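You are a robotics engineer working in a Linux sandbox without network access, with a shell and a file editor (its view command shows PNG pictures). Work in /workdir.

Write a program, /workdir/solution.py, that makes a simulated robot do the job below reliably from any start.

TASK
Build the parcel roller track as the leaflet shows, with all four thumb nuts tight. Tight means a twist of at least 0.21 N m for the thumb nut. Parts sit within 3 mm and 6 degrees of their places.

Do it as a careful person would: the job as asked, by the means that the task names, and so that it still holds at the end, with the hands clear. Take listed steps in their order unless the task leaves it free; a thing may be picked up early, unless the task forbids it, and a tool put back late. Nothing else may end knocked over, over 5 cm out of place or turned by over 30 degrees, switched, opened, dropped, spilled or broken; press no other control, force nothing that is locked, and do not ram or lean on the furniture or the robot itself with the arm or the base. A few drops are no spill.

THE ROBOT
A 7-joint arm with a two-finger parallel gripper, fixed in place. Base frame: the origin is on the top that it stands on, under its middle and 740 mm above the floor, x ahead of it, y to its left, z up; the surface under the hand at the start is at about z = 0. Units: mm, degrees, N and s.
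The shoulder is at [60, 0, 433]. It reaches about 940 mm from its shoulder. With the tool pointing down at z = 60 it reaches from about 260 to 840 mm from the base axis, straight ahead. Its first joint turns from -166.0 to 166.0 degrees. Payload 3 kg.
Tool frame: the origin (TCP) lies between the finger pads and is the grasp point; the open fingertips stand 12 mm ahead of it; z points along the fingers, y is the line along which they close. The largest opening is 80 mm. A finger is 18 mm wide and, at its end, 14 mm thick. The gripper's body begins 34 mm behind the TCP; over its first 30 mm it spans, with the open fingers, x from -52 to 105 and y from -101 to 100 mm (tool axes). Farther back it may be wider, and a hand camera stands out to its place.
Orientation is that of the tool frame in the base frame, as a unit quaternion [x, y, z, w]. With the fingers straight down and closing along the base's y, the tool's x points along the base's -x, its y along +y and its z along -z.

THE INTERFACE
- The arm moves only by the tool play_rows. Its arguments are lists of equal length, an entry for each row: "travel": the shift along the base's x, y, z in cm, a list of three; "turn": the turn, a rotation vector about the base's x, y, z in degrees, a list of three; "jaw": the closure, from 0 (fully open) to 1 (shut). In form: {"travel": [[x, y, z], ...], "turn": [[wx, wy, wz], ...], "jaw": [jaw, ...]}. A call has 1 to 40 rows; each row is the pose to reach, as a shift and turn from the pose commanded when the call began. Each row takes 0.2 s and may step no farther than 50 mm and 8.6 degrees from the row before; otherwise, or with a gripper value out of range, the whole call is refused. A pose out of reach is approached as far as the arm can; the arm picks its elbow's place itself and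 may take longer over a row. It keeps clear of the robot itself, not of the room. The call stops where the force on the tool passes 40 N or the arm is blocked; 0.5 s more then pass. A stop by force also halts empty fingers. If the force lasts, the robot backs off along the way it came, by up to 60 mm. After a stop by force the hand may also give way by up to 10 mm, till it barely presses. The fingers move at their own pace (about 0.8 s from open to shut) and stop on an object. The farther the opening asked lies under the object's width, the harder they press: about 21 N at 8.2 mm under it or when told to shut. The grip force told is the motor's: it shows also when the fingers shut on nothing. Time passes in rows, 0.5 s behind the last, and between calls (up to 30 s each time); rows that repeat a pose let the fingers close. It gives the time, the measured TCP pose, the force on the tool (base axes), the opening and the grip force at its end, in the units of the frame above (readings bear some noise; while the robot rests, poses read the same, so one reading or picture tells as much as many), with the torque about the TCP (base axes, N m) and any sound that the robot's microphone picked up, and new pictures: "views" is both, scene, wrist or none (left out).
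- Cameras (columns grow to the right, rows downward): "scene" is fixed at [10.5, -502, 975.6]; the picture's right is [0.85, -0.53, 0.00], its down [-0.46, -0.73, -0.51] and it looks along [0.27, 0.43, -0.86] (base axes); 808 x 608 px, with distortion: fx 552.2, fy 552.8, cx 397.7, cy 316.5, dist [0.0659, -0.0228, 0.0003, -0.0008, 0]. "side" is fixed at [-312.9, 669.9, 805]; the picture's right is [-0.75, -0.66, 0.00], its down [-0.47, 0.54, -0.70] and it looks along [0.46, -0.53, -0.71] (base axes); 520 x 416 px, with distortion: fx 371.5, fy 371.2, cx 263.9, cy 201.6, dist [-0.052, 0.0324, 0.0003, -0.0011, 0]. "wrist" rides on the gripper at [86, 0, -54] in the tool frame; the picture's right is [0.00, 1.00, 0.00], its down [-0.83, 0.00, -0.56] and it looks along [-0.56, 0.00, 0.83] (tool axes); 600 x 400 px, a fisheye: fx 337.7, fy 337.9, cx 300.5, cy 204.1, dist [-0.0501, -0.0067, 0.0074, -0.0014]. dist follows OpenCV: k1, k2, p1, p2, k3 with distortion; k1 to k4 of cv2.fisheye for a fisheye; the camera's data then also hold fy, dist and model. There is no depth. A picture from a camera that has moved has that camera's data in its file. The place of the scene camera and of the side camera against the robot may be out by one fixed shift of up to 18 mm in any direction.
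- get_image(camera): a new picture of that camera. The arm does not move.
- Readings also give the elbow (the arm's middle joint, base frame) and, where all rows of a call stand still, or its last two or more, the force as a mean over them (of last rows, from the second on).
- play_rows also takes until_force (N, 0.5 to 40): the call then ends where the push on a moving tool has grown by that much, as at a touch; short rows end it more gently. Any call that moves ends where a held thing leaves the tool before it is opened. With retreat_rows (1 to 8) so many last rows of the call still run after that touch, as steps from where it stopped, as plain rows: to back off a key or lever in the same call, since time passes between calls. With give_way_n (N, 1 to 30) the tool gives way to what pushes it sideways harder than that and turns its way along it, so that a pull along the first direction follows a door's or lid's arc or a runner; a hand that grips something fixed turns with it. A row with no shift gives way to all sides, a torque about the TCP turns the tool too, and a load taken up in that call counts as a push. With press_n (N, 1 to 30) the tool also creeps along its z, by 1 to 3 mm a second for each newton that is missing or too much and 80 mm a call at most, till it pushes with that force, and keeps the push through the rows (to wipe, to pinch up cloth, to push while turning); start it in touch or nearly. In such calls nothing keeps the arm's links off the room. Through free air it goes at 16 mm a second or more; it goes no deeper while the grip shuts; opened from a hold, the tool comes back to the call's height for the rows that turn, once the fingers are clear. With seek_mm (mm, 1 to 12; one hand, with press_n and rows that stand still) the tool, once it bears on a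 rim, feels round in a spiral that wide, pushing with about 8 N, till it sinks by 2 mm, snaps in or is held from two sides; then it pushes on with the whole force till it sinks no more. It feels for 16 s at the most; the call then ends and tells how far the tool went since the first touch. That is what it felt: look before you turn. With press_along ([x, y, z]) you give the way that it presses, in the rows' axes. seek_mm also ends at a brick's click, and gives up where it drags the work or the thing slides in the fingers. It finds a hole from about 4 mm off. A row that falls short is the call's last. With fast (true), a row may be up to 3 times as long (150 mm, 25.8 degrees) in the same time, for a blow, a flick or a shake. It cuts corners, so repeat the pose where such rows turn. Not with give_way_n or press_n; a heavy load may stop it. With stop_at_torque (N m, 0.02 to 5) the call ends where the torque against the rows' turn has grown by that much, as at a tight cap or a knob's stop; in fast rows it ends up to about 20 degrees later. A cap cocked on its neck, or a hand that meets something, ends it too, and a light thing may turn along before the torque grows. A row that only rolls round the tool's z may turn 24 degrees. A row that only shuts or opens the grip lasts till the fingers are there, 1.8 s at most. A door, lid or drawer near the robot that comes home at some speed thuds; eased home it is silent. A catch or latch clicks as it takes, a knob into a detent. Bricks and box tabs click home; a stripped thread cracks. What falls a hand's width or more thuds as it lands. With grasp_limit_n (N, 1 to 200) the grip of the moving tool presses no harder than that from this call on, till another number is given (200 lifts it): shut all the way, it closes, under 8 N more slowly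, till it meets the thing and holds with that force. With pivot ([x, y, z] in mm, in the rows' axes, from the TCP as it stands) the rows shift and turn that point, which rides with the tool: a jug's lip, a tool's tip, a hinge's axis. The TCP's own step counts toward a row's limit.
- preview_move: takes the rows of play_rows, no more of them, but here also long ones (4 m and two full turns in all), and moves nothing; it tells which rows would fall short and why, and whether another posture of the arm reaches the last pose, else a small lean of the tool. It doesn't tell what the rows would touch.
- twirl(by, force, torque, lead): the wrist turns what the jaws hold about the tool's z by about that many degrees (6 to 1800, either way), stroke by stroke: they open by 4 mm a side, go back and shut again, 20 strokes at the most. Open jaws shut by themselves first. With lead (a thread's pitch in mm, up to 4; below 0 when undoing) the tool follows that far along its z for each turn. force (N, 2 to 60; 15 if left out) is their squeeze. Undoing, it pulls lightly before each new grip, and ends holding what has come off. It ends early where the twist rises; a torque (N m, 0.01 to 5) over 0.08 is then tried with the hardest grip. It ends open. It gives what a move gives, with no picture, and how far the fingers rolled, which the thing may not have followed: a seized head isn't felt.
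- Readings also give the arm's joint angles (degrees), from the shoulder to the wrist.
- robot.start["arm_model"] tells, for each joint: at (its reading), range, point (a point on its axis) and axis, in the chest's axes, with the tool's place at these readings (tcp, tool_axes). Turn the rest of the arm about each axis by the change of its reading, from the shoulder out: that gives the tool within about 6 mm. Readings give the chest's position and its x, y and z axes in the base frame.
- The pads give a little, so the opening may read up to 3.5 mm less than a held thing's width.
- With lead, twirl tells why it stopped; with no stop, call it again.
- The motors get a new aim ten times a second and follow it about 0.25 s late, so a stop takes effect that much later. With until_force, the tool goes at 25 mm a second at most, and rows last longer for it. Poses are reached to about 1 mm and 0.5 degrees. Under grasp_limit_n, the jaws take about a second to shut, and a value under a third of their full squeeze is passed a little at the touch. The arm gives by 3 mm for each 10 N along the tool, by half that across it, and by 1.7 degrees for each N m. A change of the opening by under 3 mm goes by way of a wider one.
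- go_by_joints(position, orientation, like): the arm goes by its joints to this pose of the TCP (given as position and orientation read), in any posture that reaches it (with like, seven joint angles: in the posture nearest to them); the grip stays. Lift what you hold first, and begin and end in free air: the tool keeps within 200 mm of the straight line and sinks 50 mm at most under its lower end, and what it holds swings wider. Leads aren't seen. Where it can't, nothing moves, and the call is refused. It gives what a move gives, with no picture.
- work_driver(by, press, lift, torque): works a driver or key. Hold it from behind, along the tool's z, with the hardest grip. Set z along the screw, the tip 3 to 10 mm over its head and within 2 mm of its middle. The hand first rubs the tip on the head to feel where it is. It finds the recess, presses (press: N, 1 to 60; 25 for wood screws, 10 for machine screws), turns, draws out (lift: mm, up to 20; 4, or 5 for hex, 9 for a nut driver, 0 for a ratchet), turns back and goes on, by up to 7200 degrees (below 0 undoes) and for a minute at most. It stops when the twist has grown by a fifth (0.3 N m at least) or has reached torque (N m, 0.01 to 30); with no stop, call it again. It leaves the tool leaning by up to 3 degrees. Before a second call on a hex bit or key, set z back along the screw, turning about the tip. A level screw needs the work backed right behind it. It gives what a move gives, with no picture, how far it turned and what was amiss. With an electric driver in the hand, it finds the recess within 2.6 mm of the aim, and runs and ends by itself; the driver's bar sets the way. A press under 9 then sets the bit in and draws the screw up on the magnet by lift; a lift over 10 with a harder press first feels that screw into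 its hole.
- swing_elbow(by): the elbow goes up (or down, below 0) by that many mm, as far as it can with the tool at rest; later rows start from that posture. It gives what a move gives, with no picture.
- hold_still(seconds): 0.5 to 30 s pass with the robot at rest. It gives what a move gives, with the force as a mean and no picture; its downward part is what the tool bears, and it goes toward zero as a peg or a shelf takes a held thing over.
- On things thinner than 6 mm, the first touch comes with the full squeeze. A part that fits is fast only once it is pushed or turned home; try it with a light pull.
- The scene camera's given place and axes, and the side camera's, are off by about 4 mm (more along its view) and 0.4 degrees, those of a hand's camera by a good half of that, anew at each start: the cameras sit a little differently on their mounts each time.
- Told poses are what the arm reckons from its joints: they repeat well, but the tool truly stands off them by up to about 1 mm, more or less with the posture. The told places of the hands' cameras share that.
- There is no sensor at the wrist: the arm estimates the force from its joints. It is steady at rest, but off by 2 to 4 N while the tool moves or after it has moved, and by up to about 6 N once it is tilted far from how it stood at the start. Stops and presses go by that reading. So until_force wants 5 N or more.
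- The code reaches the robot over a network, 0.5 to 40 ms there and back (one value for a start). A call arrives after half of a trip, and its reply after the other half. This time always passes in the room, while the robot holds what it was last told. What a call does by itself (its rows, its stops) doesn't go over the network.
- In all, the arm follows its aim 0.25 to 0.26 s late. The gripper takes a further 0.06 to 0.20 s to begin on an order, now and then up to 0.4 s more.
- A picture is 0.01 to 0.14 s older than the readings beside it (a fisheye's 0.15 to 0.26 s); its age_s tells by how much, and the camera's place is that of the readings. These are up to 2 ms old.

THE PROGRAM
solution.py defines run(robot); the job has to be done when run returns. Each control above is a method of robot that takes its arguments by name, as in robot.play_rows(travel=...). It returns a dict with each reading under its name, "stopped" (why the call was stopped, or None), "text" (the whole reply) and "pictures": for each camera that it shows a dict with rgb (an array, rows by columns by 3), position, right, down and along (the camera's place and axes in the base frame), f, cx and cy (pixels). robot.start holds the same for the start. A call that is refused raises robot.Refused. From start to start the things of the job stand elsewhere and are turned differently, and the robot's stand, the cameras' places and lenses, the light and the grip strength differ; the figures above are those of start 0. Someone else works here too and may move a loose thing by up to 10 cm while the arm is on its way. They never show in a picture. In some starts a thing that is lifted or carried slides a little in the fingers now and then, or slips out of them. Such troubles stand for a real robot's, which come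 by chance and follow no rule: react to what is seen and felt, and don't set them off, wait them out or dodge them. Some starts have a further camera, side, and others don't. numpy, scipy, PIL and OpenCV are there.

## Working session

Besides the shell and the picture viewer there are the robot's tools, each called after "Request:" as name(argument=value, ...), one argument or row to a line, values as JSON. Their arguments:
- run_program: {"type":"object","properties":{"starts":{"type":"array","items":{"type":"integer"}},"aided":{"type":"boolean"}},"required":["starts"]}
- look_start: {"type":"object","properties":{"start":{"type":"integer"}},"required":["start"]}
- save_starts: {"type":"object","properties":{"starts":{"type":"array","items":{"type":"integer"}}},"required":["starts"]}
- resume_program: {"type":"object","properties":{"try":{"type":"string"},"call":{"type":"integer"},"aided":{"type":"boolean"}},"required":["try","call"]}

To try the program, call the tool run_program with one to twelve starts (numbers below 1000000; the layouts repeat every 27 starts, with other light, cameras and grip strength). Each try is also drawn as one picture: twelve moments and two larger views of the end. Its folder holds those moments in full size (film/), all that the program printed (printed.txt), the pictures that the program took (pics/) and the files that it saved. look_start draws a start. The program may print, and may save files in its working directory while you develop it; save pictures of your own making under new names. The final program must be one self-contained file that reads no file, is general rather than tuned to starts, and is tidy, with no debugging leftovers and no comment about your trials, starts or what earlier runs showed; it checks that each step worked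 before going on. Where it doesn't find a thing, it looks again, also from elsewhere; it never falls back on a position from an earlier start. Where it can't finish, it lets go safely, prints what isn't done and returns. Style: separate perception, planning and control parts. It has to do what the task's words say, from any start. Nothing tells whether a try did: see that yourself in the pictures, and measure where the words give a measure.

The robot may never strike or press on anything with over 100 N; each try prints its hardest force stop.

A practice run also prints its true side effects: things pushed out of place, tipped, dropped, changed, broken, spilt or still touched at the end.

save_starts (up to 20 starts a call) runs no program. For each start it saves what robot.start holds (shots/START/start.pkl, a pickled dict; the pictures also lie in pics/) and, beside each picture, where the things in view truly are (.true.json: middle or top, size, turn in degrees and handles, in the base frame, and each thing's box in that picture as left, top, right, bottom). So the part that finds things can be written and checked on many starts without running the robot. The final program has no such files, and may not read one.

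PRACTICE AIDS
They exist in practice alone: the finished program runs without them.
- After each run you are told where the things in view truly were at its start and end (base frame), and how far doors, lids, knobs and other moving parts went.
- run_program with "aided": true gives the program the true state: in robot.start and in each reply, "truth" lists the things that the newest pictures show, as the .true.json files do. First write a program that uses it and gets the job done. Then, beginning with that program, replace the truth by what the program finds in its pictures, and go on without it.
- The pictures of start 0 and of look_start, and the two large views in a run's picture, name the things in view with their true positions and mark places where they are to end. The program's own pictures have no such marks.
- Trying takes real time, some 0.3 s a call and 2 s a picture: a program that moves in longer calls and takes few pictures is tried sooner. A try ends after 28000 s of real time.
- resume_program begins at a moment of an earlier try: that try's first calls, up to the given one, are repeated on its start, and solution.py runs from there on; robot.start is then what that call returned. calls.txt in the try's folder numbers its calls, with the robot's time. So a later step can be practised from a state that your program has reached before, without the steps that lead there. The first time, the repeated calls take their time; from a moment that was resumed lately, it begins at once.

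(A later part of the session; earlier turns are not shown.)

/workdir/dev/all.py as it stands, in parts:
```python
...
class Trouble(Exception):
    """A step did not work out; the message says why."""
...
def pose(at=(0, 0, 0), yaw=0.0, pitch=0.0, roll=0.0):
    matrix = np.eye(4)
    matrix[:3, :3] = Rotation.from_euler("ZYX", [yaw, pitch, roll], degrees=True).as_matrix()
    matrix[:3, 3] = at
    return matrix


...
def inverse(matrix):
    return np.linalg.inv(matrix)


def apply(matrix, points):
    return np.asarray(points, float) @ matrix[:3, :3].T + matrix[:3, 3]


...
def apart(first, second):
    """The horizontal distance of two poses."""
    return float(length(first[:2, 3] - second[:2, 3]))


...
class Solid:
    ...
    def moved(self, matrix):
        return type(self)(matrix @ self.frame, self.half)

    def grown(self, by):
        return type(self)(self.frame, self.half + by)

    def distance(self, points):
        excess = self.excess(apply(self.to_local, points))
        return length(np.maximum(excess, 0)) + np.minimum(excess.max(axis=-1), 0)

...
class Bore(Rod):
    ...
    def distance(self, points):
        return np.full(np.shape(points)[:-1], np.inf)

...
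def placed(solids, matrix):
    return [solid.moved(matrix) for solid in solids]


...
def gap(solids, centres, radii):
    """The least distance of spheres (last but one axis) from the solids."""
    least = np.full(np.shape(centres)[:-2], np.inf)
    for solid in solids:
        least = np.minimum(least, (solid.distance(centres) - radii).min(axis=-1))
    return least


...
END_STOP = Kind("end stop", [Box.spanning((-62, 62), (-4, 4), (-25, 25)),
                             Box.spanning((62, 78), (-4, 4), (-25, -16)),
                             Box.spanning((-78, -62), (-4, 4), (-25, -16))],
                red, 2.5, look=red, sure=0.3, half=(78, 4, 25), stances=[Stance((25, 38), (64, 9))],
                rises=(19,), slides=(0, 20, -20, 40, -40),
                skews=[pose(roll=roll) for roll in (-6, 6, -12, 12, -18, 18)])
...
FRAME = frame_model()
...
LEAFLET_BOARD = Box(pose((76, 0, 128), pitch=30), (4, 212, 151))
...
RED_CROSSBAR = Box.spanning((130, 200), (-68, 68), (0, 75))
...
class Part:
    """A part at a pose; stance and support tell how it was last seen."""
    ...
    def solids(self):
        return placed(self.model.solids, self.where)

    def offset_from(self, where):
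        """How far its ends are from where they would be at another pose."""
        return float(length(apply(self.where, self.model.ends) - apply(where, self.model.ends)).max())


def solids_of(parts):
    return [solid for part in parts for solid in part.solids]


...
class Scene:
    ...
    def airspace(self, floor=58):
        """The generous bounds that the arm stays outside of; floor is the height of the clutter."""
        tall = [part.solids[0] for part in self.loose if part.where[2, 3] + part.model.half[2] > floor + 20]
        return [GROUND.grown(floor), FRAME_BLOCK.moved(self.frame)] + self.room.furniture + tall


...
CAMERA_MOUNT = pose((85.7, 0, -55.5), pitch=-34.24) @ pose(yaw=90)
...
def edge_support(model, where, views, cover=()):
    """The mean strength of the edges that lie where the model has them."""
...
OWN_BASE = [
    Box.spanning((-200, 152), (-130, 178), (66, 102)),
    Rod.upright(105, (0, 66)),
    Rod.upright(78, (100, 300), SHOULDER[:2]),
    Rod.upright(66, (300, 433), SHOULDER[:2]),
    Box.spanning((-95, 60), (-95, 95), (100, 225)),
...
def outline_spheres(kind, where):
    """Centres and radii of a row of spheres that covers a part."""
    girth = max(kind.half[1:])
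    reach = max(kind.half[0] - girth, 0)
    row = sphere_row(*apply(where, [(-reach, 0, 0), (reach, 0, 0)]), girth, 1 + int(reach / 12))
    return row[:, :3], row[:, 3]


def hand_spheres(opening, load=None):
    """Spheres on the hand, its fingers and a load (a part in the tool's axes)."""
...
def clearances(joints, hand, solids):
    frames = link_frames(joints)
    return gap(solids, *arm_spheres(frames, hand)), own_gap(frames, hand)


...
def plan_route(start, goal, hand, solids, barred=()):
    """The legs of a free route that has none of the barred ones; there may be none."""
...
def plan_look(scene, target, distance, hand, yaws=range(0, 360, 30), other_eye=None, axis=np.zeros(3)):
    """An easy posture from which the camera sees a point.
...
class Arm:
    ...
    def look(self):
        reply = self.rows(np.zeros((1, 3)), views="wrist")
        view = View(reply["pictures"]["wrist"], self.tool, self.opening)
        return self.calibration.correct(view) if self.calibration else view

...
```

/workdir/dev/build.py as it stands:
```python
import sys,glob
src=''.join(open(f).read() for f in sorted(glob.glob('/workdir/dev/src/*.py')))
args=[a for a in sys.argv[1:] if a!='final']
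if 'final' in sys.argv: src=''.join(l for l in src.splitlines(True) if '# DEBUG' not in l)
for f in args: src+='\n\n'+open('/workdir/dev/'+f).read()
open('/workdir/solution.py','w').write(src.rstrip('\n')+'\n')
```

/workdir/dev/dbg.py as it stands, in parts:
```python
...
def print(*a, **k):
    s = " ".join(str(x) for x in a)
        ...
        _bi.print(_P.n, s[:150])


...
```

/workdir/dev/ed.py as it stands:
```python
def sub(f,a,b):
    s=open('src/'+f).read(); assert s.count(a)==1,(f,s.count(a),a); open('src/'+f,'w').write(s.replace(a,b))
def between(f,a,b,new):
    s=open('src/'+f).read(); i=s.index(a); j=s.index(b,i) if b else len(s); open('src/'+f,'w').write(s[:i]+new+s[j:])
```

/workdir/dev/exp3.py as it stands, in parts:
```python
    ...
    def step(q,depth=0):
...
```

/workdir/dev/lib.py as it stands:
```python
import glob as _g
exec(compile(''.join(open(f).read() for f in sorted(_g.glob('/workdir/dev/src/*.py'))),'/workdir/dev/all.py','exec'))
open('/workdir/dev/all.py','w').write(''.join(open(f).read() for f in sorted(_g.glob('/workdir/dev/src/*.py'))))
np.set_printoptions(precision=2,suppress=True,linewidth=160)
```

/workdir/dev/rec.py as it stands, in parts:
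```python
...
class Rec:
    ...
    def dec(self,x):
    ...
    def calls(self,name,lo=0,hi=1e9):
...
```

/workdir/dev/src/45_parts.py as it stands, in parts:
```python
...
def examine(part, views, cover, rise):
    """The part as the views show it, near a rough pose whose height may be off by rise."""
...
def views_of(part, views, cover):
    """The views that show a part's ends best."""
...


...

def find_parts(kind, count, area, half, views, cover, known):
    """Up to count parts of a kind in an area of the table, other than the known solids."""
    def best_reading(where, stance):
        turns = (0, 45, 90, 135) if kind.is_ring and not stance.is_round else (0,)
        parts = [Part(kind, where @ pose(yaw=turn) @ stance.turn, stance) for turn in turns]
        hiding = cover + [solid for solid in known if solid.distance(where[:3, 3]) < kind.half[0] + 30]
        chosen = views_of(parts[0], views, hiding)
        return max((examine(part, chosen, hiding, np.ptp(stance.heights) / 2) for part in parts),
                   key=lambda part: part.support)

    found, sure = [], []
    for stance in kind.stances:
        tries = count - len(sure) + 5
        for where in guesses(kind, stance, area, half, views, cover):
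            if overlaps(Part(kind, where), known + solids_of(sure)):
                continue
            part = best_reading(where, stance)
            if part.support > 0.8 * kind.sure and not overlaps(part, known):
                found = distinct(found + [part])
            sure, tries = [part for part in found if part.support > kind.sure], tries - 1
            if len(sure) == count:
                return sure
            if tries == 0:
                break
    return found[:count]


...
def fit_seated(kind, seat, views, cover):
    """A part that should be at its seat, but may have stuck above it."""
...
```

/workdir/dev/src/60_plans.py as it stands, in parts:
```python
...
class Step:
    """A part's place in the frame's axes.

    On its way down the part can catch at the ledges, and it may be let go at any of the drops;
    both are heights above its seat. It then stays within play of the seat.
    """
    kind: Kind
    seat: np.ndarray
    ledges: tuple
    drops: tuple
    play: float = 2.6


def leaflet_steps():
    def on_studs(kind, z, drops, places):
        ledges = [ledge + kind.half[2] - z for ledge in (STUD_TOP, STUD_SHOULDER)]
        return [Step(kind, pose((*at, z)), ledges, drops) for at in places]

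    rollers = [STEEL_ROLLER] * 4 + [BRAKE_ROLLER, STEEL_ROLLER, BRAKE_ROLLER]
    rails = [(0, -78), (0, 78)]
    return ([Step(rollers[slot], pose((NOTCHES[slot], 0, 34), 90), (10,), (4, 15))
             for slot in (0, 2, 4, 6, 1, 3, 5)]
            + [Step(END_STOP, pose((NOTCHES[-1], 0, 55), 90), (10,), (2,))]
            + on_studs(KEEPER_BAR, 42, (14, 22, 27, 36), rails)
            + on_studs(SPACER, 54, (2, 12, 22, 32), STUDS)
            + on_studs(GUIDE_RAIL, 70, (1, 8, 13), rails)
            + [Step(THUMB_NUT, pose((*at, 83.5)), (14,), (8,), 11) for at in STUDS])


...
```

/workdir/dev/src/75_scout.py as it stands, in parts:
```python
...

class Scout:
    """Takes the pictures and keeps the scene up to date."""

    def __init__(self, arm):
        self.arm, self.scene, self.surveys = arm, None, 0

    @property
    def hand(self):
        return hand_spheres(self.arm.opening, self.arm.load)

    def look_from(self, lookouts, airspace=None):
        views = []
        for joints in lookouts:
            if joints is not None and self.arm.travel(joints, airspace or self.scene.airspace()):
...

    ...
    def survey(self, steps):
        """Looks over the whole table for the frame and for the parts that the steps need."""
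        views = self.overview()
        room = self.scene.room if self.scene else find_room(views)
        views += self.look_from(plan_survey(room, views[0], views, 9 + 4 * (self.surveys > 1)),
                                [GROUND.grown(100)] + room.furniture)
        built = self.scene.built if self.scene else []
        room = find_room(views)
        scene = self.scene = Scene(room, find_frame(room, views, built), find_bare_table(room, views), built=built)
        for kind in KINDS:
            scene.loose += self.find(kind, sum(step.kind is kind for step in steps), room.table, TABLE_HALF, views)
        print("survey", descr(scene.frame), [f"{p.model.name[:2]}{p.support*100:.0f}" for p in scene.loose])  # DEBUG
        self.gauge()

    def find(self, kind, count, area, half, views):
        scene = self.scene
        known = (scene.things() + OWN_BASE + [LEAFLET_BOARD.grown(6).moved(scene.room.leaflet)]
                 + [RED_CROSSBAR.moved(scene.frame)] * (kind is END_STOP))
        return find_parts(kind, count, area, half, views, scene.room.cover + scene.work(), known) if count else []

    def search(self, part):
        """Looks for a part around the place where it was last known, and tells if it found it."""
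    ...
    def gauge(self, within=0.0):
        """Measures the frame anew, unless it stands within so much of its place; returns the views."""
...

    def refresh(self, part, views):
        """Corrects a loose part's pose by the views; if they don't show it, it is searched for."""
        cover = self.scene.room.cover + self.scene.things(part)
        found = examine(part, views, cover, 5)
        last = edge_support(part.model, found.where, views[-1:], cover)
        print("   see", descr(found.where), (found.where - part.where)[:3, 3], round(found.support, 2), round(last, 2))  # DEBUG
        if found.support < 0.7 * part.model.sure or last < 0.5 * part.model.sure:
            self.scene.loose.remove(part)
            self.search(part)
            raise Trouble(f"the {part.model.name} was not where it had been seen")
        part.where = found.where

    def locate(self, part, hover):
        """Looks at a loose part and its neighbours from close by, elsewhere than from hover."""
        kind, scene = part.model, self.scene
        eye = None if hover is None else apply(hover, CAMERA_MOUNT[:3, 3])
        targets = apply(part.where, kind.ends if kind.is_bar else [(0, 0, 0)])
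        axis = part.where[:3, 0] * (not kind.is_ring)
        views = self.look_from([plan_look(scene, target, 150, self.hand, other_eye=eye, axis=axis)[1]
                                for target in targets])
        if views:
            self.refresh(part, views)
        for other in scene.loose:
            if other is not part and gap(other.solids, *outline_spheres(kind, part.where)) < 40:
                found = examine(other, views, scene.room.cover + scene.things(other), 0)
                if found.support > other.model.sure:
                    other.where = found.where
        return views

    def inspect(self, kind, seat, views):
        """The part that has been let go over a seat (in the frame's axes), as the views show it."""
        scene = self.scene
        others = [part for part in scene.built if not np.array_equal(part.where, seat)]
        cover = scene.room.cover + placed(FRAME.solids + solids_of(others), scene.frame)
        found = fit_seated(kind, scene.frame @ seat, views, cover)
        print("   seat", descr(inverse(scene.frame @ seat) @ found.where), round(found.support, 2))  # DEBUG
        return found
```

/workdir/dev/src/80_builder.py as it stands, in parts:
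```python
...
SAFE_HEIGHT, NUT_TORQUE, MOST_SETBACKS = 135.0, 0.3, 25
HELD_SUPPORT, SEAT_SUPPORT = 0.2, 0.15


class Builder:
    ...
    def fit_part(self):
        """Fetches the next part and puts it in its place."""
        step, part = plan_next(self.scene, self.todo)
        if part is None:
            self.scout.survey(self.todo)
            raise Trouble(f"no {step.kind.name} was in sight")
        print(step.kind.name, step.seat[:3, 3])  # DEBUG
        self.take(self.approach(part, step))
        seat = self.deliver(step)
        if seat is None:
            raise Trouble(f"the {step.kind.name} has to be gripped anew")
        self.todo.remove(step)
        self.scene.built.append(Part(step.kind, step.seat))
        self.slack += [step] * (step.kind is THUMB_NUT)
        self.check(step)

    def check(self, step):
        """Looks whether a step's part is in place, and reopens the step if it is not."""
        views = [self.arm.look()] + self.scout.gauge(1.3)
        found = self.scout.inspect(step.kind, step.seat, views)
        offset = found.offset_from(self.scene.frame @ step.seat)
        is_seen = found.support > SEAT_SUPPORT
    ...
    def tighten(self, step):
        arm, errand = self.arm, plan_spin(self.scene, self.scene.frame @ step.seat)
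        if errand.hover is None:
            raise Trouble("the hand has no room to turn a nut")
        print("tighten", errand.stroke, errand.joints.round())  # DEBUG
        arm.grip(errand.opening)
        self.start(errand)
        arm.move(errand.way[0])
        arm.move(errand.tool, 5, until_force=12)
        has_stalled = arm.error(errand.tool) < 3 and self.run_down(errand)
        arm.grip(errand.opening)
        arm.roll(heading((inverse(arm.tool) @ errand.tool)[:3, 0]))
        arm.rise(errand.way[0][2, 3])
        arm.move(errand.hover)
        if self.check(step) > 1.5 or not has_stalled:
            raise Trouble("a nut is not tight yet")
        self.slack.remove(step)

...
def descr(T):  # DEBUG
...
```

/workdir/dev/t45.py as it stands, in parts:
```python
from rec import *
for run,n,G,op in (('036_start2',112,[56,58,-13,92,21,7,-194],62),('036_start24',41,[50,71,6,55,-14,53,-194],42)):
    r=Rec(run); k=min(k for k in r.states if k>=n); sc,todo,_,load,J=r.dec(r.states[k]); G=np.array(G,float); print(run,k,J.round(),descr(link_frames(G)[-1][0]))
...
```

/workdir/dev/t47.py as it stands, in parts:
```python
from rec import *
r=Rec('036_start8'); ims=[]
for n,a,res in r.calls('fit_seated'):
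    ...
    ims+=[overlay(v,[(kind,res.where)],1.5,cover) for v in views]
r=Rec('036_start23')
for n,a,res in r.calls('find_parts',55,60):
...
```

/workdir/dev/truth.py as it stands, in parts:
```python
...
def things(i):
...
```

```bash
cd /workdir/dev; cp -r src src_bak_s8; cat > e1.py <<'EOF'
from ed import *
between('45_parts.py','def find_parts(','    found, sure = [], []','''def best_reading(kind, stance, where, views, cover, rise):
    """The part that fits the views best in a stance, near a place where it was seen from above."""
    turns = (0, 45, 90, 135) if kind.is_ring and not stance.is_round else (0,)
    parts = [Part(kind, where @ pose(yaw=turn) @ stance.turn, stance) for turn in turns]
    return max((examine(part, views, cover, rise) for part in parts), key=lambda part: part.support)


def recognise(part, views, cover):
    """A part as close views show it; a ring may lie otherwise than it seemed to from afar."""
    kind, found = part.model, examine(part, views, cover, 5)
    for stance in kind.stances if kind.is_ring else ():
        low, high = stance.heights
        if stance is not part.stance and low - 8 < part.where[2, 3] < high + 6:
            other = best_reading(kind, stance, pose(part.where[:3, 3]), views, cover, 5)
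            found = other if other.support > found.support + 0.04 else found
    return found


def find_parts(kind, count, area, half, views, cover, known):
    """Up to count parts of a kind in an area of the table, other than the known solids."""
''')
sub('45_parts.py','''            part = best_reading(where, stance)
''','''            hiding = cover + [solid for solid in known
                              if solid.distance(where[:3, 3]) < kind.half[0] + 30]
            chosen = views_of(Part(kind, where), views, hiding)
            part = best_reading(kind, stance, where, chosen, hiding, np.ptp(stance.heights) / 2)
''')
sub('75_scout.py','''    """Takes the pictures and keeps the scene up to date."""

    def __init__(self, arm):
        self.arm, self.scene, self.surveys = arm, None, 0
''','''    """Takes the pictures and keeps the scene up to date; missed are finds that did not hold up."""

    def __init__(self, arm):
        self.arm, self.scene, self.surveys, self.missed = arm, None, 0, []
''')
sub('75_scout.py','''        self.gauge()

    def find(self, kind, count, area, half, views):
        scene = self.scene
        known = (scene.things() + OWN_BASE + [LEAFLET_BOARD.grown(6).moved(scene.room.leaflet)]
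                 + [RED_CROSSBAR.moved(scene.frame)] * (kind is END_STOP))
''','''        self.missed = []
        self.gauge()

    def find(self, kind, count, area, half, views):
        scene = self.scene
        phantoms = [first for first, second in itertools.combinations(self.missed, 2)
                    if first.model is second.model is kind and apart(first.where, second.where) < 15]
        known = (scene.things() + solids_of(phantoms) + OWN_BASE
                 + [LEAFLET_BOARD.grown(6).moved(scene.room.leaflet)]
                 + [RED_CROSSBAR.moved(scene.frame)] * (kind is END_STOP))
''')
between('75_scout.py','    def refresh(',None,'''    def refresh(self, part, views):
        """Corrects a loose part's pose by the views; if they don't show it, it is searched for."""
        kind, cover = part.model, self.scene.room.cover + self.scene.things(part)
        found = recognise(part, views, cover)
        last = edge_support(kind, found.where, views[-1:], cover)
        print("   see", descr(found.where), (found.where - part.where)[:3, 3], round(found.support, 2), round(last, 2), kind.stances.index(found.stance))  # DEBUG
        if found.support < 0.8 * kind.sure or last < 0.55 * kind.sure:
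            self.scene.loose.remove(part)
            self.missed.append(part)
            self.search(part)
            raise Trouble(f"the {kind.name} was not where it had been seen")
        part.where, part.stance = found.where, found.stance

    def close_looks(self, part, other_eye):
        """Views of a part from close by and from elsewhere than another place of the camera."""
        kind = part.model
        targets = apply(part.where, kind.ends if kind.is_bar else [(0, 0, 0)])
        axis = part.where[:3, 0] * (not kind.is_ring)
        return self.look_from([
            plan_look(self.scene, target, 150, self.hand, other_eye=other_eye, axis=axis)[1]
            for target in targets])

    def locate(self, part, hover):
        """Looks at a loose part and its neighbours, before the hand goes to hover over it."""
        scene, outline = self.scene, outline_spheres(part.model, part.where)
        views = self.close_looks(part, None if hover is None else apply(hover, CAMERA_MOUNT[:3, 3]))
        if views:
            self.refresh(part, views)
        for other in scene.loose:
            if other is not part and gap(other.solids, *outline) < 40:
                found = examine(other, views, scene.room.cover + scene.things(other), 0)
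                if found.support > other.model.sure:
                    other.where = found.where
        return views

    def inspect(self, step, within):
        """The part that was let go over a step's seat; in doubt, it is looked at again."""
        scene, views = self.scene, [self.arm.look()] + self.gauge(1.3)
        others = [part for part in scene.built if part.where is not step.seat]
        cover = scene.room.cover + placed(FRAME.solids + solids_of(others), scene.frame)
        seat = scene.frame @ step.seat
        found = fit_seated(step.kind, seat, views, cover)
        print("   seat", descr(inverse(seat) @ found.where), round(found.support, 2))  # DEBUG
        if found.support < 2 * SEAT_SUPPORT or found.offset_from(seat) > within:
            views += self.close_looks(Part(step.kind, seat), views[0].eye)
            found = fit_seated(step.kind, seat, views, cover)
            print("   seat again", descr(inverse(seat) @ found.where), round(found.support, 2))  # DEBUG
        return found


''')
sub('80_builder.py','''        self.check(step)

    def check(self, step):
        """Looks whether a step's part is in place, and reopens the step if it is not."""
        views = [self.arm.look()] + self.scout.gauge(1.3)
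        found = self.scout.inspect(step.kind, step.seat, views)
''','''        self.check(step, 0.8 * step.play)

    def check(self, step, expected):
        """Tells how far a step's part is from its seat, and reopens the step if it is not on it."""
        found = self.scout.inspect(step, expected)
''')
sub('80_builder.py','if self.check(step) > 1.5 or not has_stalled:','if self.check(step, NUT_PLAY) > NUT_PLAY or not has_stalled:')
sub('80_builder.py','HELD_SUPPORT, SEAT_SUPPORT = 0.2, 0.15\n','HELD_SUPPORT, NUT_PLAY = 0.2, 1.5\n')
sub('75_scout.py','class Scout:','SEAT_SUPPORT = 0.15\n\n\nclass Scout:')
sub('60_plans.py','play: float = 2.6','play: float = 3.5')
sub('60_plans.py','(10,), (4, 15))','(10,), (4, 15), 4)')
sub('60_plans.py','(10,), (2,))]','(10,), (2,), 3)]')
EOF
python3 e1.py; sed -i 's/self.check(step)/self.check(step, 0.8 * step.play)/' tgt.py; cat truth.py | head -40; cat t31.py
```

```text
from util import *
def things(i):
    out={}
    for f in sorted(glob.glob(f'/workdir/shots/{i}/pics/*.true.json')):
        for t in json.load(open(f))['things']: out[(t['name'],tuple(t['centre']))]=t
    return list(out.values())
def frame_of(i):
    t=[t for t in things(i) if t['name']=='track frame'][0]; return pose((*t['centre'][:2],0),t['yaw'])
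RUNS={int(d.split('start')[-1]):d for d in sorted(glob.glob('/workdir/runs/01[12]_start*')+glob.glob('/workdir/runs/005_*'))}
def ringv(n):
    vs=[view(f) for f in sorted(glob.glob(RUNS[n]+"/pics/*_wrist.png"))[1:]]; c=Calibration(vs); return [c.correct(v) for v in vs]
NAMED={k.name:k for k in (STEEL_ROLLER,BRAKE_ROLLER,END_STOP,KEEPER_BAR,GUIDE_RAIL,SPACER,THUMB_NUT)}
def true_parts(i):
    out=[]
    for t in things(i):
        k=NAMED.get(t['name'])
        if k: out.append(Part(k,pose(t['centre'],t['yaw']+(90 if k in(STEEL_ROLLER,BRAKE_ROLLER,END_STOP) else 0))))
    return out
def furnish(T,L): return [s.grown(4) for s in placed(FURNITURE,T)+[LEAFLET_BOARD.moved(L)]]
SURV={int(d.split('start')[-1]):d for d in sorted(glob.glob('/workdir/runs/03[123]_start*'))}
def survey(n):
    d=pickle.load(open(SURV[n]+'/survey.pkl','rb')); vs=[]
    for x in d['views']:
        v=View.__new__(View); v.__dict__.update(x); v.image=np.float32(v.image)*d['gain']; v.cover=placed(finger_solids(80),v.tool); v.fields={}; vs.append(v)
    if n==76:
        for v in vs: v.image=v.image/d['gain']; v.mount=CAMERA_MOUNT
        c=Calibration(vs[:5]); vs=[c.correct(v) for v in vs]
    return Room(d['table'],d['leaflet']),vs
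from truth import *
import sys
R=pickle.load(open('rooms2.pkl','rb'))
def scene_of(n):
    _,vs=survey(n); room=Room(*R[n][:2]); sc=Scene(room,R[n][2],find_bare_table(room,vs)); tp=true_parts(n%27)
    for nm,w,si,s in pickle.load(open(f'inv{n}.pkl','rb')):
        k=NAMED[nm]; p=Part(k,w,k.stances[si],s)
        q=min([q for q in tp if q.model is k],key=lambda q:apart(q.where,w),default=None)
        if q is not None and apart(q.where,w)<15: p.where[:3,3]=q.where[:3,3]
        elif k.is_ring and si==0: p.where[2,3]=k.half[2]+(8 if w[2,3]>k.half[2]+4.5 else 0)
        sc.loose.append(p)
    return sc
def gripof(e):
    a=e.tool@e.held; sk=np.degrees(np.arccos(np.clip(abs(a[:3,0]@e.part.where[:3,0]),0,1))) if e.part.model.is_roller else 0 if e.part.model.is_ring else np.degrees(np.arccos(np.clip(abs(a[:3,1]@e.part.where[:3,1]),0,1)))
    g=inverse(e.held); return f's{g[0,3]:.0f}r{g[2,3]:.0f}p{tilt(g):.0f}t{tilt(e.tool):.0f}k{sk:.0f}'
if __name__=='__main__':
  for n in map(int,sys.argv[1:]):
    n+=54; sc=scene_of(n); t=time.time(); out=[]; H=hand_spheres(40); todo=leaflet_steps()
    while todo:
        stage=[s for s in todo if s.kind is todo[0].kind or s.kind.is_roller]; e=Errand()
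        for p in sc.loose:
            st=next((s for s in stage if s.kind is p.model),None)
            if st and p.model.is_roller and FRAME_BLOCK.moved(sc.frame).distance(p.where[:3,3])<65:
                e=plan_transfer(sc,[p],st)
                if e.part: break
        if not e.part:
            st=todo[0]; e=plan_transfer(sc,[p for p in sc.loose if p.model is st.kind],st)
        p=e.part; todo.remove(st)
        if p is None:
            p=[p for p in sc.loose if p.model is st.kind][0]; e=plan_rescue(sc,p); d=plan_set_down(sc,Part(p.model,e.held),e.width+4) if e.cost<np.inf else Errand()
            out.append(f'[{st.kind.name} {p.where[:3,3].round()} rescue {e.cost:.0f} down {d.cost:.0f} plain {plan_place(sc,st,inverse(pose((0,0,st.kind.rises[0]))@DOWN)).cost:.0f}]')
        else: out.append(f'{e.cost:.0f}'+(gripof(e) if e.cost>17 or not gripof(e).endswith('k0') else ''))
        if e.cost<np.inf and min(plan_look(sc,apply(p.where,x),150,H,other_eye=apply(e.hover,CAMERA_MOUNT[:3,3]))[0] for x in p.model.ends*p.model.is_bar)==np.inf: out.append('NOLOOK')
        sc.loose.remove(p); sc.built.append(Part(st.kind,st.seat))
        if st.kind is THUMB_NUT:
            e=plan_spin(sc,sc.frame@st.seat); out[-1]+=f'/{e.stroke}({e.cost:.0f})'
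    print(n%27,' '.join(out),f'{time.time()-t:.0f}s',flush=True)
```

```bash
cd /workdir/dev; export OMP_NUM_THREADS=1; cat util.py | head -12; cat > t49.py <<'EOF'
from rec import *
for run,n,G,op in (('036_start2',112,[56,58,-13,92,21,7,-194],62),('036_start24',41,[50,71,6,55,-14,53,-194],42)):
    r=Rec(run); k=min(k for k in r.states if k>=n); sc,todo,_,load,J=r.dec(r.states[k]); G=np.array(G,float); t=time.time()
    H=hand_spheres(op); A=sc.airspace(); route=plan_route(J,G,H,A)
    print(run,k,J.round(),len(route),round(time.time()-t,1))
    for a,b in route: print('    ',b.round(),[round(g.min()) for g in clearances(np.linspace(a,b,30),H,A)])
    route=plan_route(G,J,H,A); print(' back',len(route))
r=Rec('036_start24')
for n,a,res in r.calls('examine',78,99):
    t=time.time(); p,v,c,rise=a
    if rise: f=recognise(p,v,c); print(n,descr(p.where),'->',descr(f.where),round(f.support,2),p.model.stances.index(f.stance),round(res.support,2),round(time.time()-t,1))
for run in ('036_start23','036_start8'):
  r=Rec(run)
  for n,a,res in r.calls('examine'):
    t=time.time(); p,v,c,rise=a
    if rise and p.model.is_ring: f=recognise(p,v,c); print(n,descr(p.where),'->',descr(f.where),round(f.support,2),p.model.stances.index(f.stance),round(res.support,2),round(time.time()-t,1))
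EOF
(python3 t31.py 2 8 13 4 11 24 20 14 12 > t31.out 2>&1 &) ; python3 t49.py
```

```text
from lib import *
import json,glob,pickle,time
def pic(path):
    p=json.load(open(path.replace('.png','.json'))); p['rgb']=cv2.imread(path)[:,:,::-1].copy(); return p
def told(p):
    T=pose(p['position']); T[:3,:3]=Rotation.from_matrix(np.array([p[n] for n in ('right','down','along')]).T).as_matrix(); return T@inverse(CAMERA_MOUNT)
def view(path,gap=80):
    p=pic(path); return View(p,told(p),gap)
def save(n,im): cv2.imwrite('/workdir/v/'+n+'.png',np.ascontiguousarray(np.clip(im,0,255).astype(np.uint8)[:,:,::-1]))
def overlay(view,items,scale=2,cover=()):
    im=cv2.resize(np.clip(view.image,0,255).astype(np.uint8),None,fx=scale,fy=scale,interpolation=cv2.INTER_CUBIC)
    for model,where in items:
036_start2 114 [  43.   50.    1.   94.   -3.   21. -104.] 2 0.8
     [ 51.  43.  -2. 103.  -2.  19. -98.] [18, 376]
     [  56.   58.  -13.   92.   21.    7. -194.] [22, 363]
 back 2
036_start24 43 [51. 60.  2. 74. -2. 31. 83.] 2 1.1
     [  60.   49.    9.   60.  -14.   71. -184.] [18, 444]
     [  50.   71.    6.   55.  -14.   53. -194.] [13, 462]
 back 2
78 [ 423.34 -152.16    8.47   -0.17  -11.16    8.79] -> [ 424.65 -154.54   14.29    1.69   -0.92   13.27] 0.5 1 0.5 1.1
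84 [ 424.65 -154.54   14.29    1.69   -0.92   13.27] -> [ 423.07 -151.94   11.49    0.52   -1.16   45.12] 0.67 1 0.67 3.8
95 [ 423.07 -151.94   11.49    0.52   -1.16   45.12] -> [ 423.81 -151.84   10.31    0.43   -1.24   44.98] 0.66 1 0.66 1.1
99 [ 423.81 -151.84   10.31    0.43   -1.24   44.98] -> [ 423.13 -151.99   11.25    1.21   -0.46   45.25] 0.6 1 0.6 2.1
41 [433.42 -53.5   17.11  -6.1   83.69 174.24] -> [435.67 -47.24  14.01  -2.61  72.06 177.42] 0.0 2 0.0 1.1
52 [455.01  81.69  47.    -1.49  10.76  32.71] -> [ 443.81   89.95   49.67 -176.55   69.37 -177.32] 0.43 4 0.0 0.7
64 [ 272.69 -248.      9.29    0.      0.99    1.16] -> [ 273.68 -247.93    9.87   -0.01    0.46   -0.58] 0.63 1 0.63 0.8
68 [ 273.68 -247.93    9.87   -0.01    0.46   -0.58] -> [ 273.65 -247.88   10.16   -0.      0.02   -0.7 ] 0.6 1 0.6 1.6
96 [ 336.63 -221.88    9.62   -0.01    0.74   -0.81] -> [ 337.12 -221.33   10.49   -0.01    0.23   -0.6 ] 0.65 1 0.65 0.8
99 [ 337.12 -221.33   10.49   -0.01    0.23   -0.6 ] -> [ 337.46 -221.45    9.44   -0.01    0.55   -0.58] 0.6 1 0.6 1.6
212 [  84.08 -158.95    3.74   -0.15   -0.      0.  ] -> [  85.12 -160.21    5.6    -0.15   -0.      0.  ] 0.7 0 0.7 0.3
215 [  85.12 -160.21    5.6    -0.15   -0.      0.  ] -> [  84.4  -161.11    7.21   -0.15   -0.      0.  ] 0.7 0 0.7 1.8
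```

```bash
cd /workdir/dev; python3 build.py dbg.py tgt.py; python3 -c "import ast;ast.parse(open('/workdir/solution.py').read())"
```

```text
(no output)
```

Request:
run_program(
  starts=[2,23,24,26],
  aided=true,
)

```text
start 2: the program ran to its end; ended at 307 s after 126 calls; force stops 0; side effects: none; picture: runs/037_start2/film.png
truly, at the start (base frame, mm): track frame middle [304.0, 156.0, 45.0], turned -91.0 degrees; steel roller middle [97.0, 322.0, 15.0], turned 7.0 degrees; steel roller middle [260.0, 450.0, 23.0], turned 0.0 degrees; steel roller middle [355.0, 693.0, 15.0], turned 78.0 degrees; steel roller middle [438.0, 267.0, 15.0], turned 177.0 degrees; brake roller middle [630.0, 504.0, 15.0], turned -7.0 degrees; steel roller middle [155.0, 331.0, 15.0], turned 0.0 degrees; brake roller middle [551.0, 451.0, 15.0], turned 0.0 degrees; end stop middle [335.0, 590.0, 33.0], turned -90.0 degrees; keeper bar middle [370.0, -92.0, 20.0], turned 0.0 degrees; guide rail middle [370.0, -176.0, 24.0], turned 0.0 degrees; keeper bar middle [370.0, -134.0, 20.0], turned 0.0 degrees; guide rail middle [370.0, -218.0, 24.0], turned 0.0 degrees; spacer middle [426.0, -3.0, 10.0], turned 100.0 degrees; spacer middle [595.0, -216.0, 10.0], turned 106.0 degrees; spacer middle [568.0, -269.0, 10.0], turned 56.0 degrees
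truly, at the end (base frame, mm): track frame middle [304.0, 156.0, 45.0], turned -91.0 degrees; steel roller middle [97.0, 322.0, 15.0], turned 7.0 degrees; steel roller middle [260.0, 450.0, 23.0], turned 0.0 degrees; steel roller middle [355.0, 693.0, 15.0], turned 78.0 degrees; steel roller middle [438.0, 267.0, 15.0], turned 177.0 degrees; brake roller middle [302.0, 128.0, 34.0], turned 90.0 degrees; steel roller middle [155.0, 331.0, 15.0], turned 0.0 degrees; brake roller middle [551.0, 451.0, 15.0], turned 0.0 degrees; end stop middle [335.0, 590.0, 33.0], turned -90.0 degrees; keeper bar middle [370.0, -92.0, 20.0], turned 0.0 degrees; guide rail middle [370.0, -176.0, 24.0], turned 0.0 degrees; keeper bar middle [370.0, -134.0, 20.0], turned 0.0 degrees; guide rail middle [370.0, -218.0, 24.0], turned 0.0 degrees; spacer middle [426.0, -3.0, 10.0], turned 100.0 degrees; spacer middle [595.0, -216.0, 10.0], turned 106.0 degrees; spacer middle [568.0, -269.0, 10.0], turned 56.0 degrees
37 ## case steel roller [437. 266.  14.] 47
48 Setback: something was in the way of the fingers at the steel roller.
62 Setback: something was in the way of the fingers at the steel roller.
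77 Setback: something was in the way of the fingers at the steel roller.
93 Setback: something was in the way of the fingers at the steel roller.
94 ## case brake roller [625. 505.  19.] 19
125 ## ok
126 The roller track is built and its four nuts are tight.
126 ## robot 306 s, real 429 s, cpu 119 s

start 23: the program ran to its end; ended at 299 s after 157 calls; force stops 0; side effects: none; picture: runs/037_start23/film.png
truly, at the start (base frame, mm): track frame middle [302.0, 268.0, 45.0], turned -88.0 degrees; steel roller middle [-11.0, 644.0, 15.0], turned -33.0 degrees; steel roller middle [110.0, 540.0, 15.0], turned 18.0 degrees; steel roller middle [260.0, 600.0, 23.0], turned 0.0 degrees; steel roller middle [310.0, 600.0, 23.0], turned 0.0 degrees; brake roller middle [410.0, 600.0, 23.0], turned 0.0 degrees; steel roller middle [360.0, 600.0, 23.0], turned 0.0 degrees; brake roller middle [547.0, 594.0, 19.0], turned -86.0 degrees; end stop middle [285.0, 740.0, 33.0], turned -90.0 degrees; keeper bar middle [320.0, 58.0, 20.0], turned 0.0 degrees; guide rail middle [319.0, -27.0, 24.0], turned 0.0 degrees; keeper bar middle [320.0, 16.0, 20.0], turned 0.0 degrees; guide rail middle [362.0, -140.0, 14.0], turned -178.0 degrees; spacer middle [216.0, -221.0, 8.0], turned -7.0 degrees; spacer middle [273.0, -248.0, 10.0], turned 166.0 degrees; spacer middle [339.0, -270.0, 10.0], turned -61.0 degrees
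truly, at the end (base frame, mm): track frame middle [302.0, 268.0, 45.0], turned -88.0 degrees; steel roller middle [-11.0, 644.0, 15.0], turned -33.0 degrees; steel roller middle [110.0, 540.0, 15.0], turned 18.0 degrees; steel roller middle [260.0, 600.0, 23.0], turned 0.0 degrees; steel roller middle [310.0, 600.0, 23.0], turned 0.0 degrees; brake roller middle [410.0, 600.0, 23.0], turned 0.0 degrees; steel roller middle [360.0, 600.0, 23.0], turned 0.0 degrees; brake roller middle [547.0, 594.0, 19.0], turned -86.0 degrees; end stop middle [285.0, 740.0, 33.0], turned -90.0 degrees; keeper bar middle [320.0, 58.0, 20.0], turned 0.0 degrees; guide rail middle [319.0, -27.0, 24.0], turned 0.0 degrees; keeper bar middle [320.0, 16.0, 20.0], turned 0.0 degrees; guide rail middle [362.0, -140.0, 14.0], turned -178.0 degrees; spacer middle [216.0, -221.0, 8.0], turned -7.0 degrees; spacer middle [55.0, 472.0, 10.0], turned -113.0 degrees; spacer middle [-41.0, 464.0, 10.0], turned -62.0 degrees
40 ## case spacer [255.  55.  23.] 40
59 Setback: something was in the way of the fingers at the spacer.
69 Setback: the spacer was not where it had been seen.
97 ## ok
97 ## case spacer [ 272. -249.    8.] 2
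128 ## ok
128 ## case spacer [ 337. -221.   11.] 1
157 ## ok
157 The roller track is built and its four nuts are tight.
157 ## robot 299 s, real 408 s, cpu 68 s

start 24: the program ran to its end; ended at 339 s after 166 calls; force stops 4, the hardest at 55 N; side effects: none; picture: runs/037_start24/film.png
truly, at the start (base frame, mm): track frame middle [339.0, 345.0, 45.0], turned -86.0 degrees; steel roller middle [90.0, 594.0, 15.0], turned 109.0 degrees; steel roller middle [122.0, 404.0, 15.0], turned 172.0 degrees; steel roller middle [310.0, 650.0, 23.0], turned 0.0 degrees; steel roller middle [360.0, 650.0, 23.0], turned 0.0 degrees; brake roller middle [460.0, 650.0, 23.0], turned 0.0 degrees; steel roller middle [410.0, 650.0, 23.0], turned 0.0 degrees; brake roller middle [550.0, 655.0, 15.0], turned -1.0 degrees; end stop middle [335.0, 790.0, 33.0], turned -90.0 degrees; keeper bar middle [370.0, 108.0, 20.0], turned 0.0 degrees; guide rail middle [374.0, 15.0, 24.0], turned 0.0 degrees; keeper bar middle [366.0, 57.0, 20.0], turned -2.0 degrees; guide rail middle [432.0, -29.0, 24.0], turned 3.0 degrees; spacer middle [241.0, -225.0, 10.0], turned -54.0 degrees; spacer middle [299.0, -190.0, 10.0], turned -96.0 degrees; spacer middle [258.0, -144.0, 18.0], turned 42.0 degrees
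truly, at the end (base frame, mm): track frame middle [339.0, 345.0, 45.0], turned -86.0 degrees; steel roller middle [90.0, 594.0, 15.0], turned 109.0 degrees; steel roller middle [122.0, 404.0, 15.0], turned 172.0 degrees; steel roller middle [310.0, 650.0, 23.0], turned 0.0 degrees; steel roller middle [360.0, 650.0, 23.0], turned 0.0 degrees; brake roller middle [460.0, 650.0, 23.0], turned 0.0 degrees; steel roller middle [410.0, 650.0, 23.0], turned 0.0 degrees; brake roller middle [341.0, 317.0, 34.0], turned 94.0 degrees; end stop middle [349.0, 198.0, 55.0], turned 94.0 degrees; keeper bar middle [370.0, 108.0, 20.0], turned 0.0 degrees; guide rail middle [374.0, 15.0, 24.0], turned 0.0 degrees; keeper bar middle [366.0, 57.0, 20.0], turned -2.0 degrees; guide rail middle [432.0, -29.0, 24.0], turned 3.0 degrees; spacer middle [241.0, -225.0, 10.0], turned -54.0 degrees; spacer middle [299.0, -190.0, 10.0], turned -96.0 degrees; spacer middle [258.0, -144.0, 18.0], turned 42.0 degrees
36 ## case brake roller [548. 655.  17.] 21
54 Setback: the brake roller does not come free.
57 Setback: the arm was stopped on its way.
98 ## ok
98 ## case end stop [336. 790.  32.] 15
128 ## ok
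128 ## case thumb nut [ 423. -152.    7.] 3
135 Setback: the thumb nut lies otherwise than planned for.
166 ## ok
166 The roller track is built and its four nuts are tight.
166 ## robot 339 s, real 458 s, cpu 73 s

start 26: the program ran to its end; ended at 220 s after 109 calls; force stops 1, the hardest at 40 N; side effects: none; picture: runs/037_start26/film.png
truly, at the start (base frame, mm): track frame middle [333.0, 36.0, 45.0], turned -88.0 degrees; steel roller middle [210.0, 350.0, 23.0], turned 0.0 degrees; steel roller middle [260.0, 350.0, 23.0], turned 0.0 degrees; steel roller middle [310.0, 350.0, 23.0], turned 0.0 degrees; steel roller middle [360.0, 350.0, 23.0], turned 0.0 degrees; brake roller middle [460.0, 350.0, 23.0], turned 0.0 degrees; steel roller middle [34.0, 314.0, 15.0], turned 15.0 degrees; brake roller middle [615.0, 370.0, 15.0], turned 22.0 degrees; end stop middle [335.0, 490.0, 33.0], turned -90.0 degrees; keeper bar middle [370.0, -192.0, 20.0], turned 0.0 degrees; guide rail middle [370.0, -276.0, 24.0], turned 0.0 degrees; keeper bar middle [370.0, -234.0, 20.0], turned 0.0 degrees; guide rail middle [411.0, -347.0, 15.0], turned 0.0 degrees; spacer middle [108.0, -450.0, 10.0], turned -80.0 degrees; spacer middle [290.0, -519.0, 10.0], turned 35.0 degrees; spacer middle [498.0, -388.0, 10.0], turned 74.0 degrees
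truly, at the end (base frame, mm): track frame middle [333.0, 36.0, 45.0], turned -88.0 degrees; steel roller middle [210.0, 350.0, 23.0], turned 0.0 degrees; steel roller middle [260.0, 350.0, 23.0], turned 0.0 degrees; steel roller middle [310.0, 350.0, 23.0], turned 0.0 degrees; steel roller middle [360.0, 350.0, 23.0], turned 0.0 degrees; brake roller middle [460.0, 350.0, 23.0], turned 0.0 degrees; steel roller middle [34.0, 314.0, 15.0], turned 15.0 degrees; brake roller middle [615.0, 370.0, 15.0], turned 22.0 degrees; end stop middle [335.0, 490.0, 33.0], turned -90.0 degrees; keeper bar middle [370.0, -192.0, 20.0], turned 0.0 degrees; guide rail middle [370.0, -276.0, 24.0], turned 0.0 degrees; keeper bar middle [370.0, -234.0, 20.0], turned 0.0 degrees; guide rail middle [411.0, -346.0, 10.0], turned 0.0 degrees; spacer middle [108.0, -450.0, 10.0], turned -80.0 degrees; spacer middle [290.0, -519.0, 10.0], turned 35.0 degrees; spacer middle [568.0, -458.0, 10.0], turned 75.0 degrees
38 ## case guide rail [ 410. -347.   14.] 15
52 Setback: regrip.
79 Setback: something was in the way of the fingers at the guide rail.
98 Setback: something was in the way of the fingers at the guide rail.
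109 Setback: the guide rail was not where it had been seen.
109 The roller track is built and its four nuts are tight.
109 ## robot 220 s, real 315 s, cpu 60 s
```

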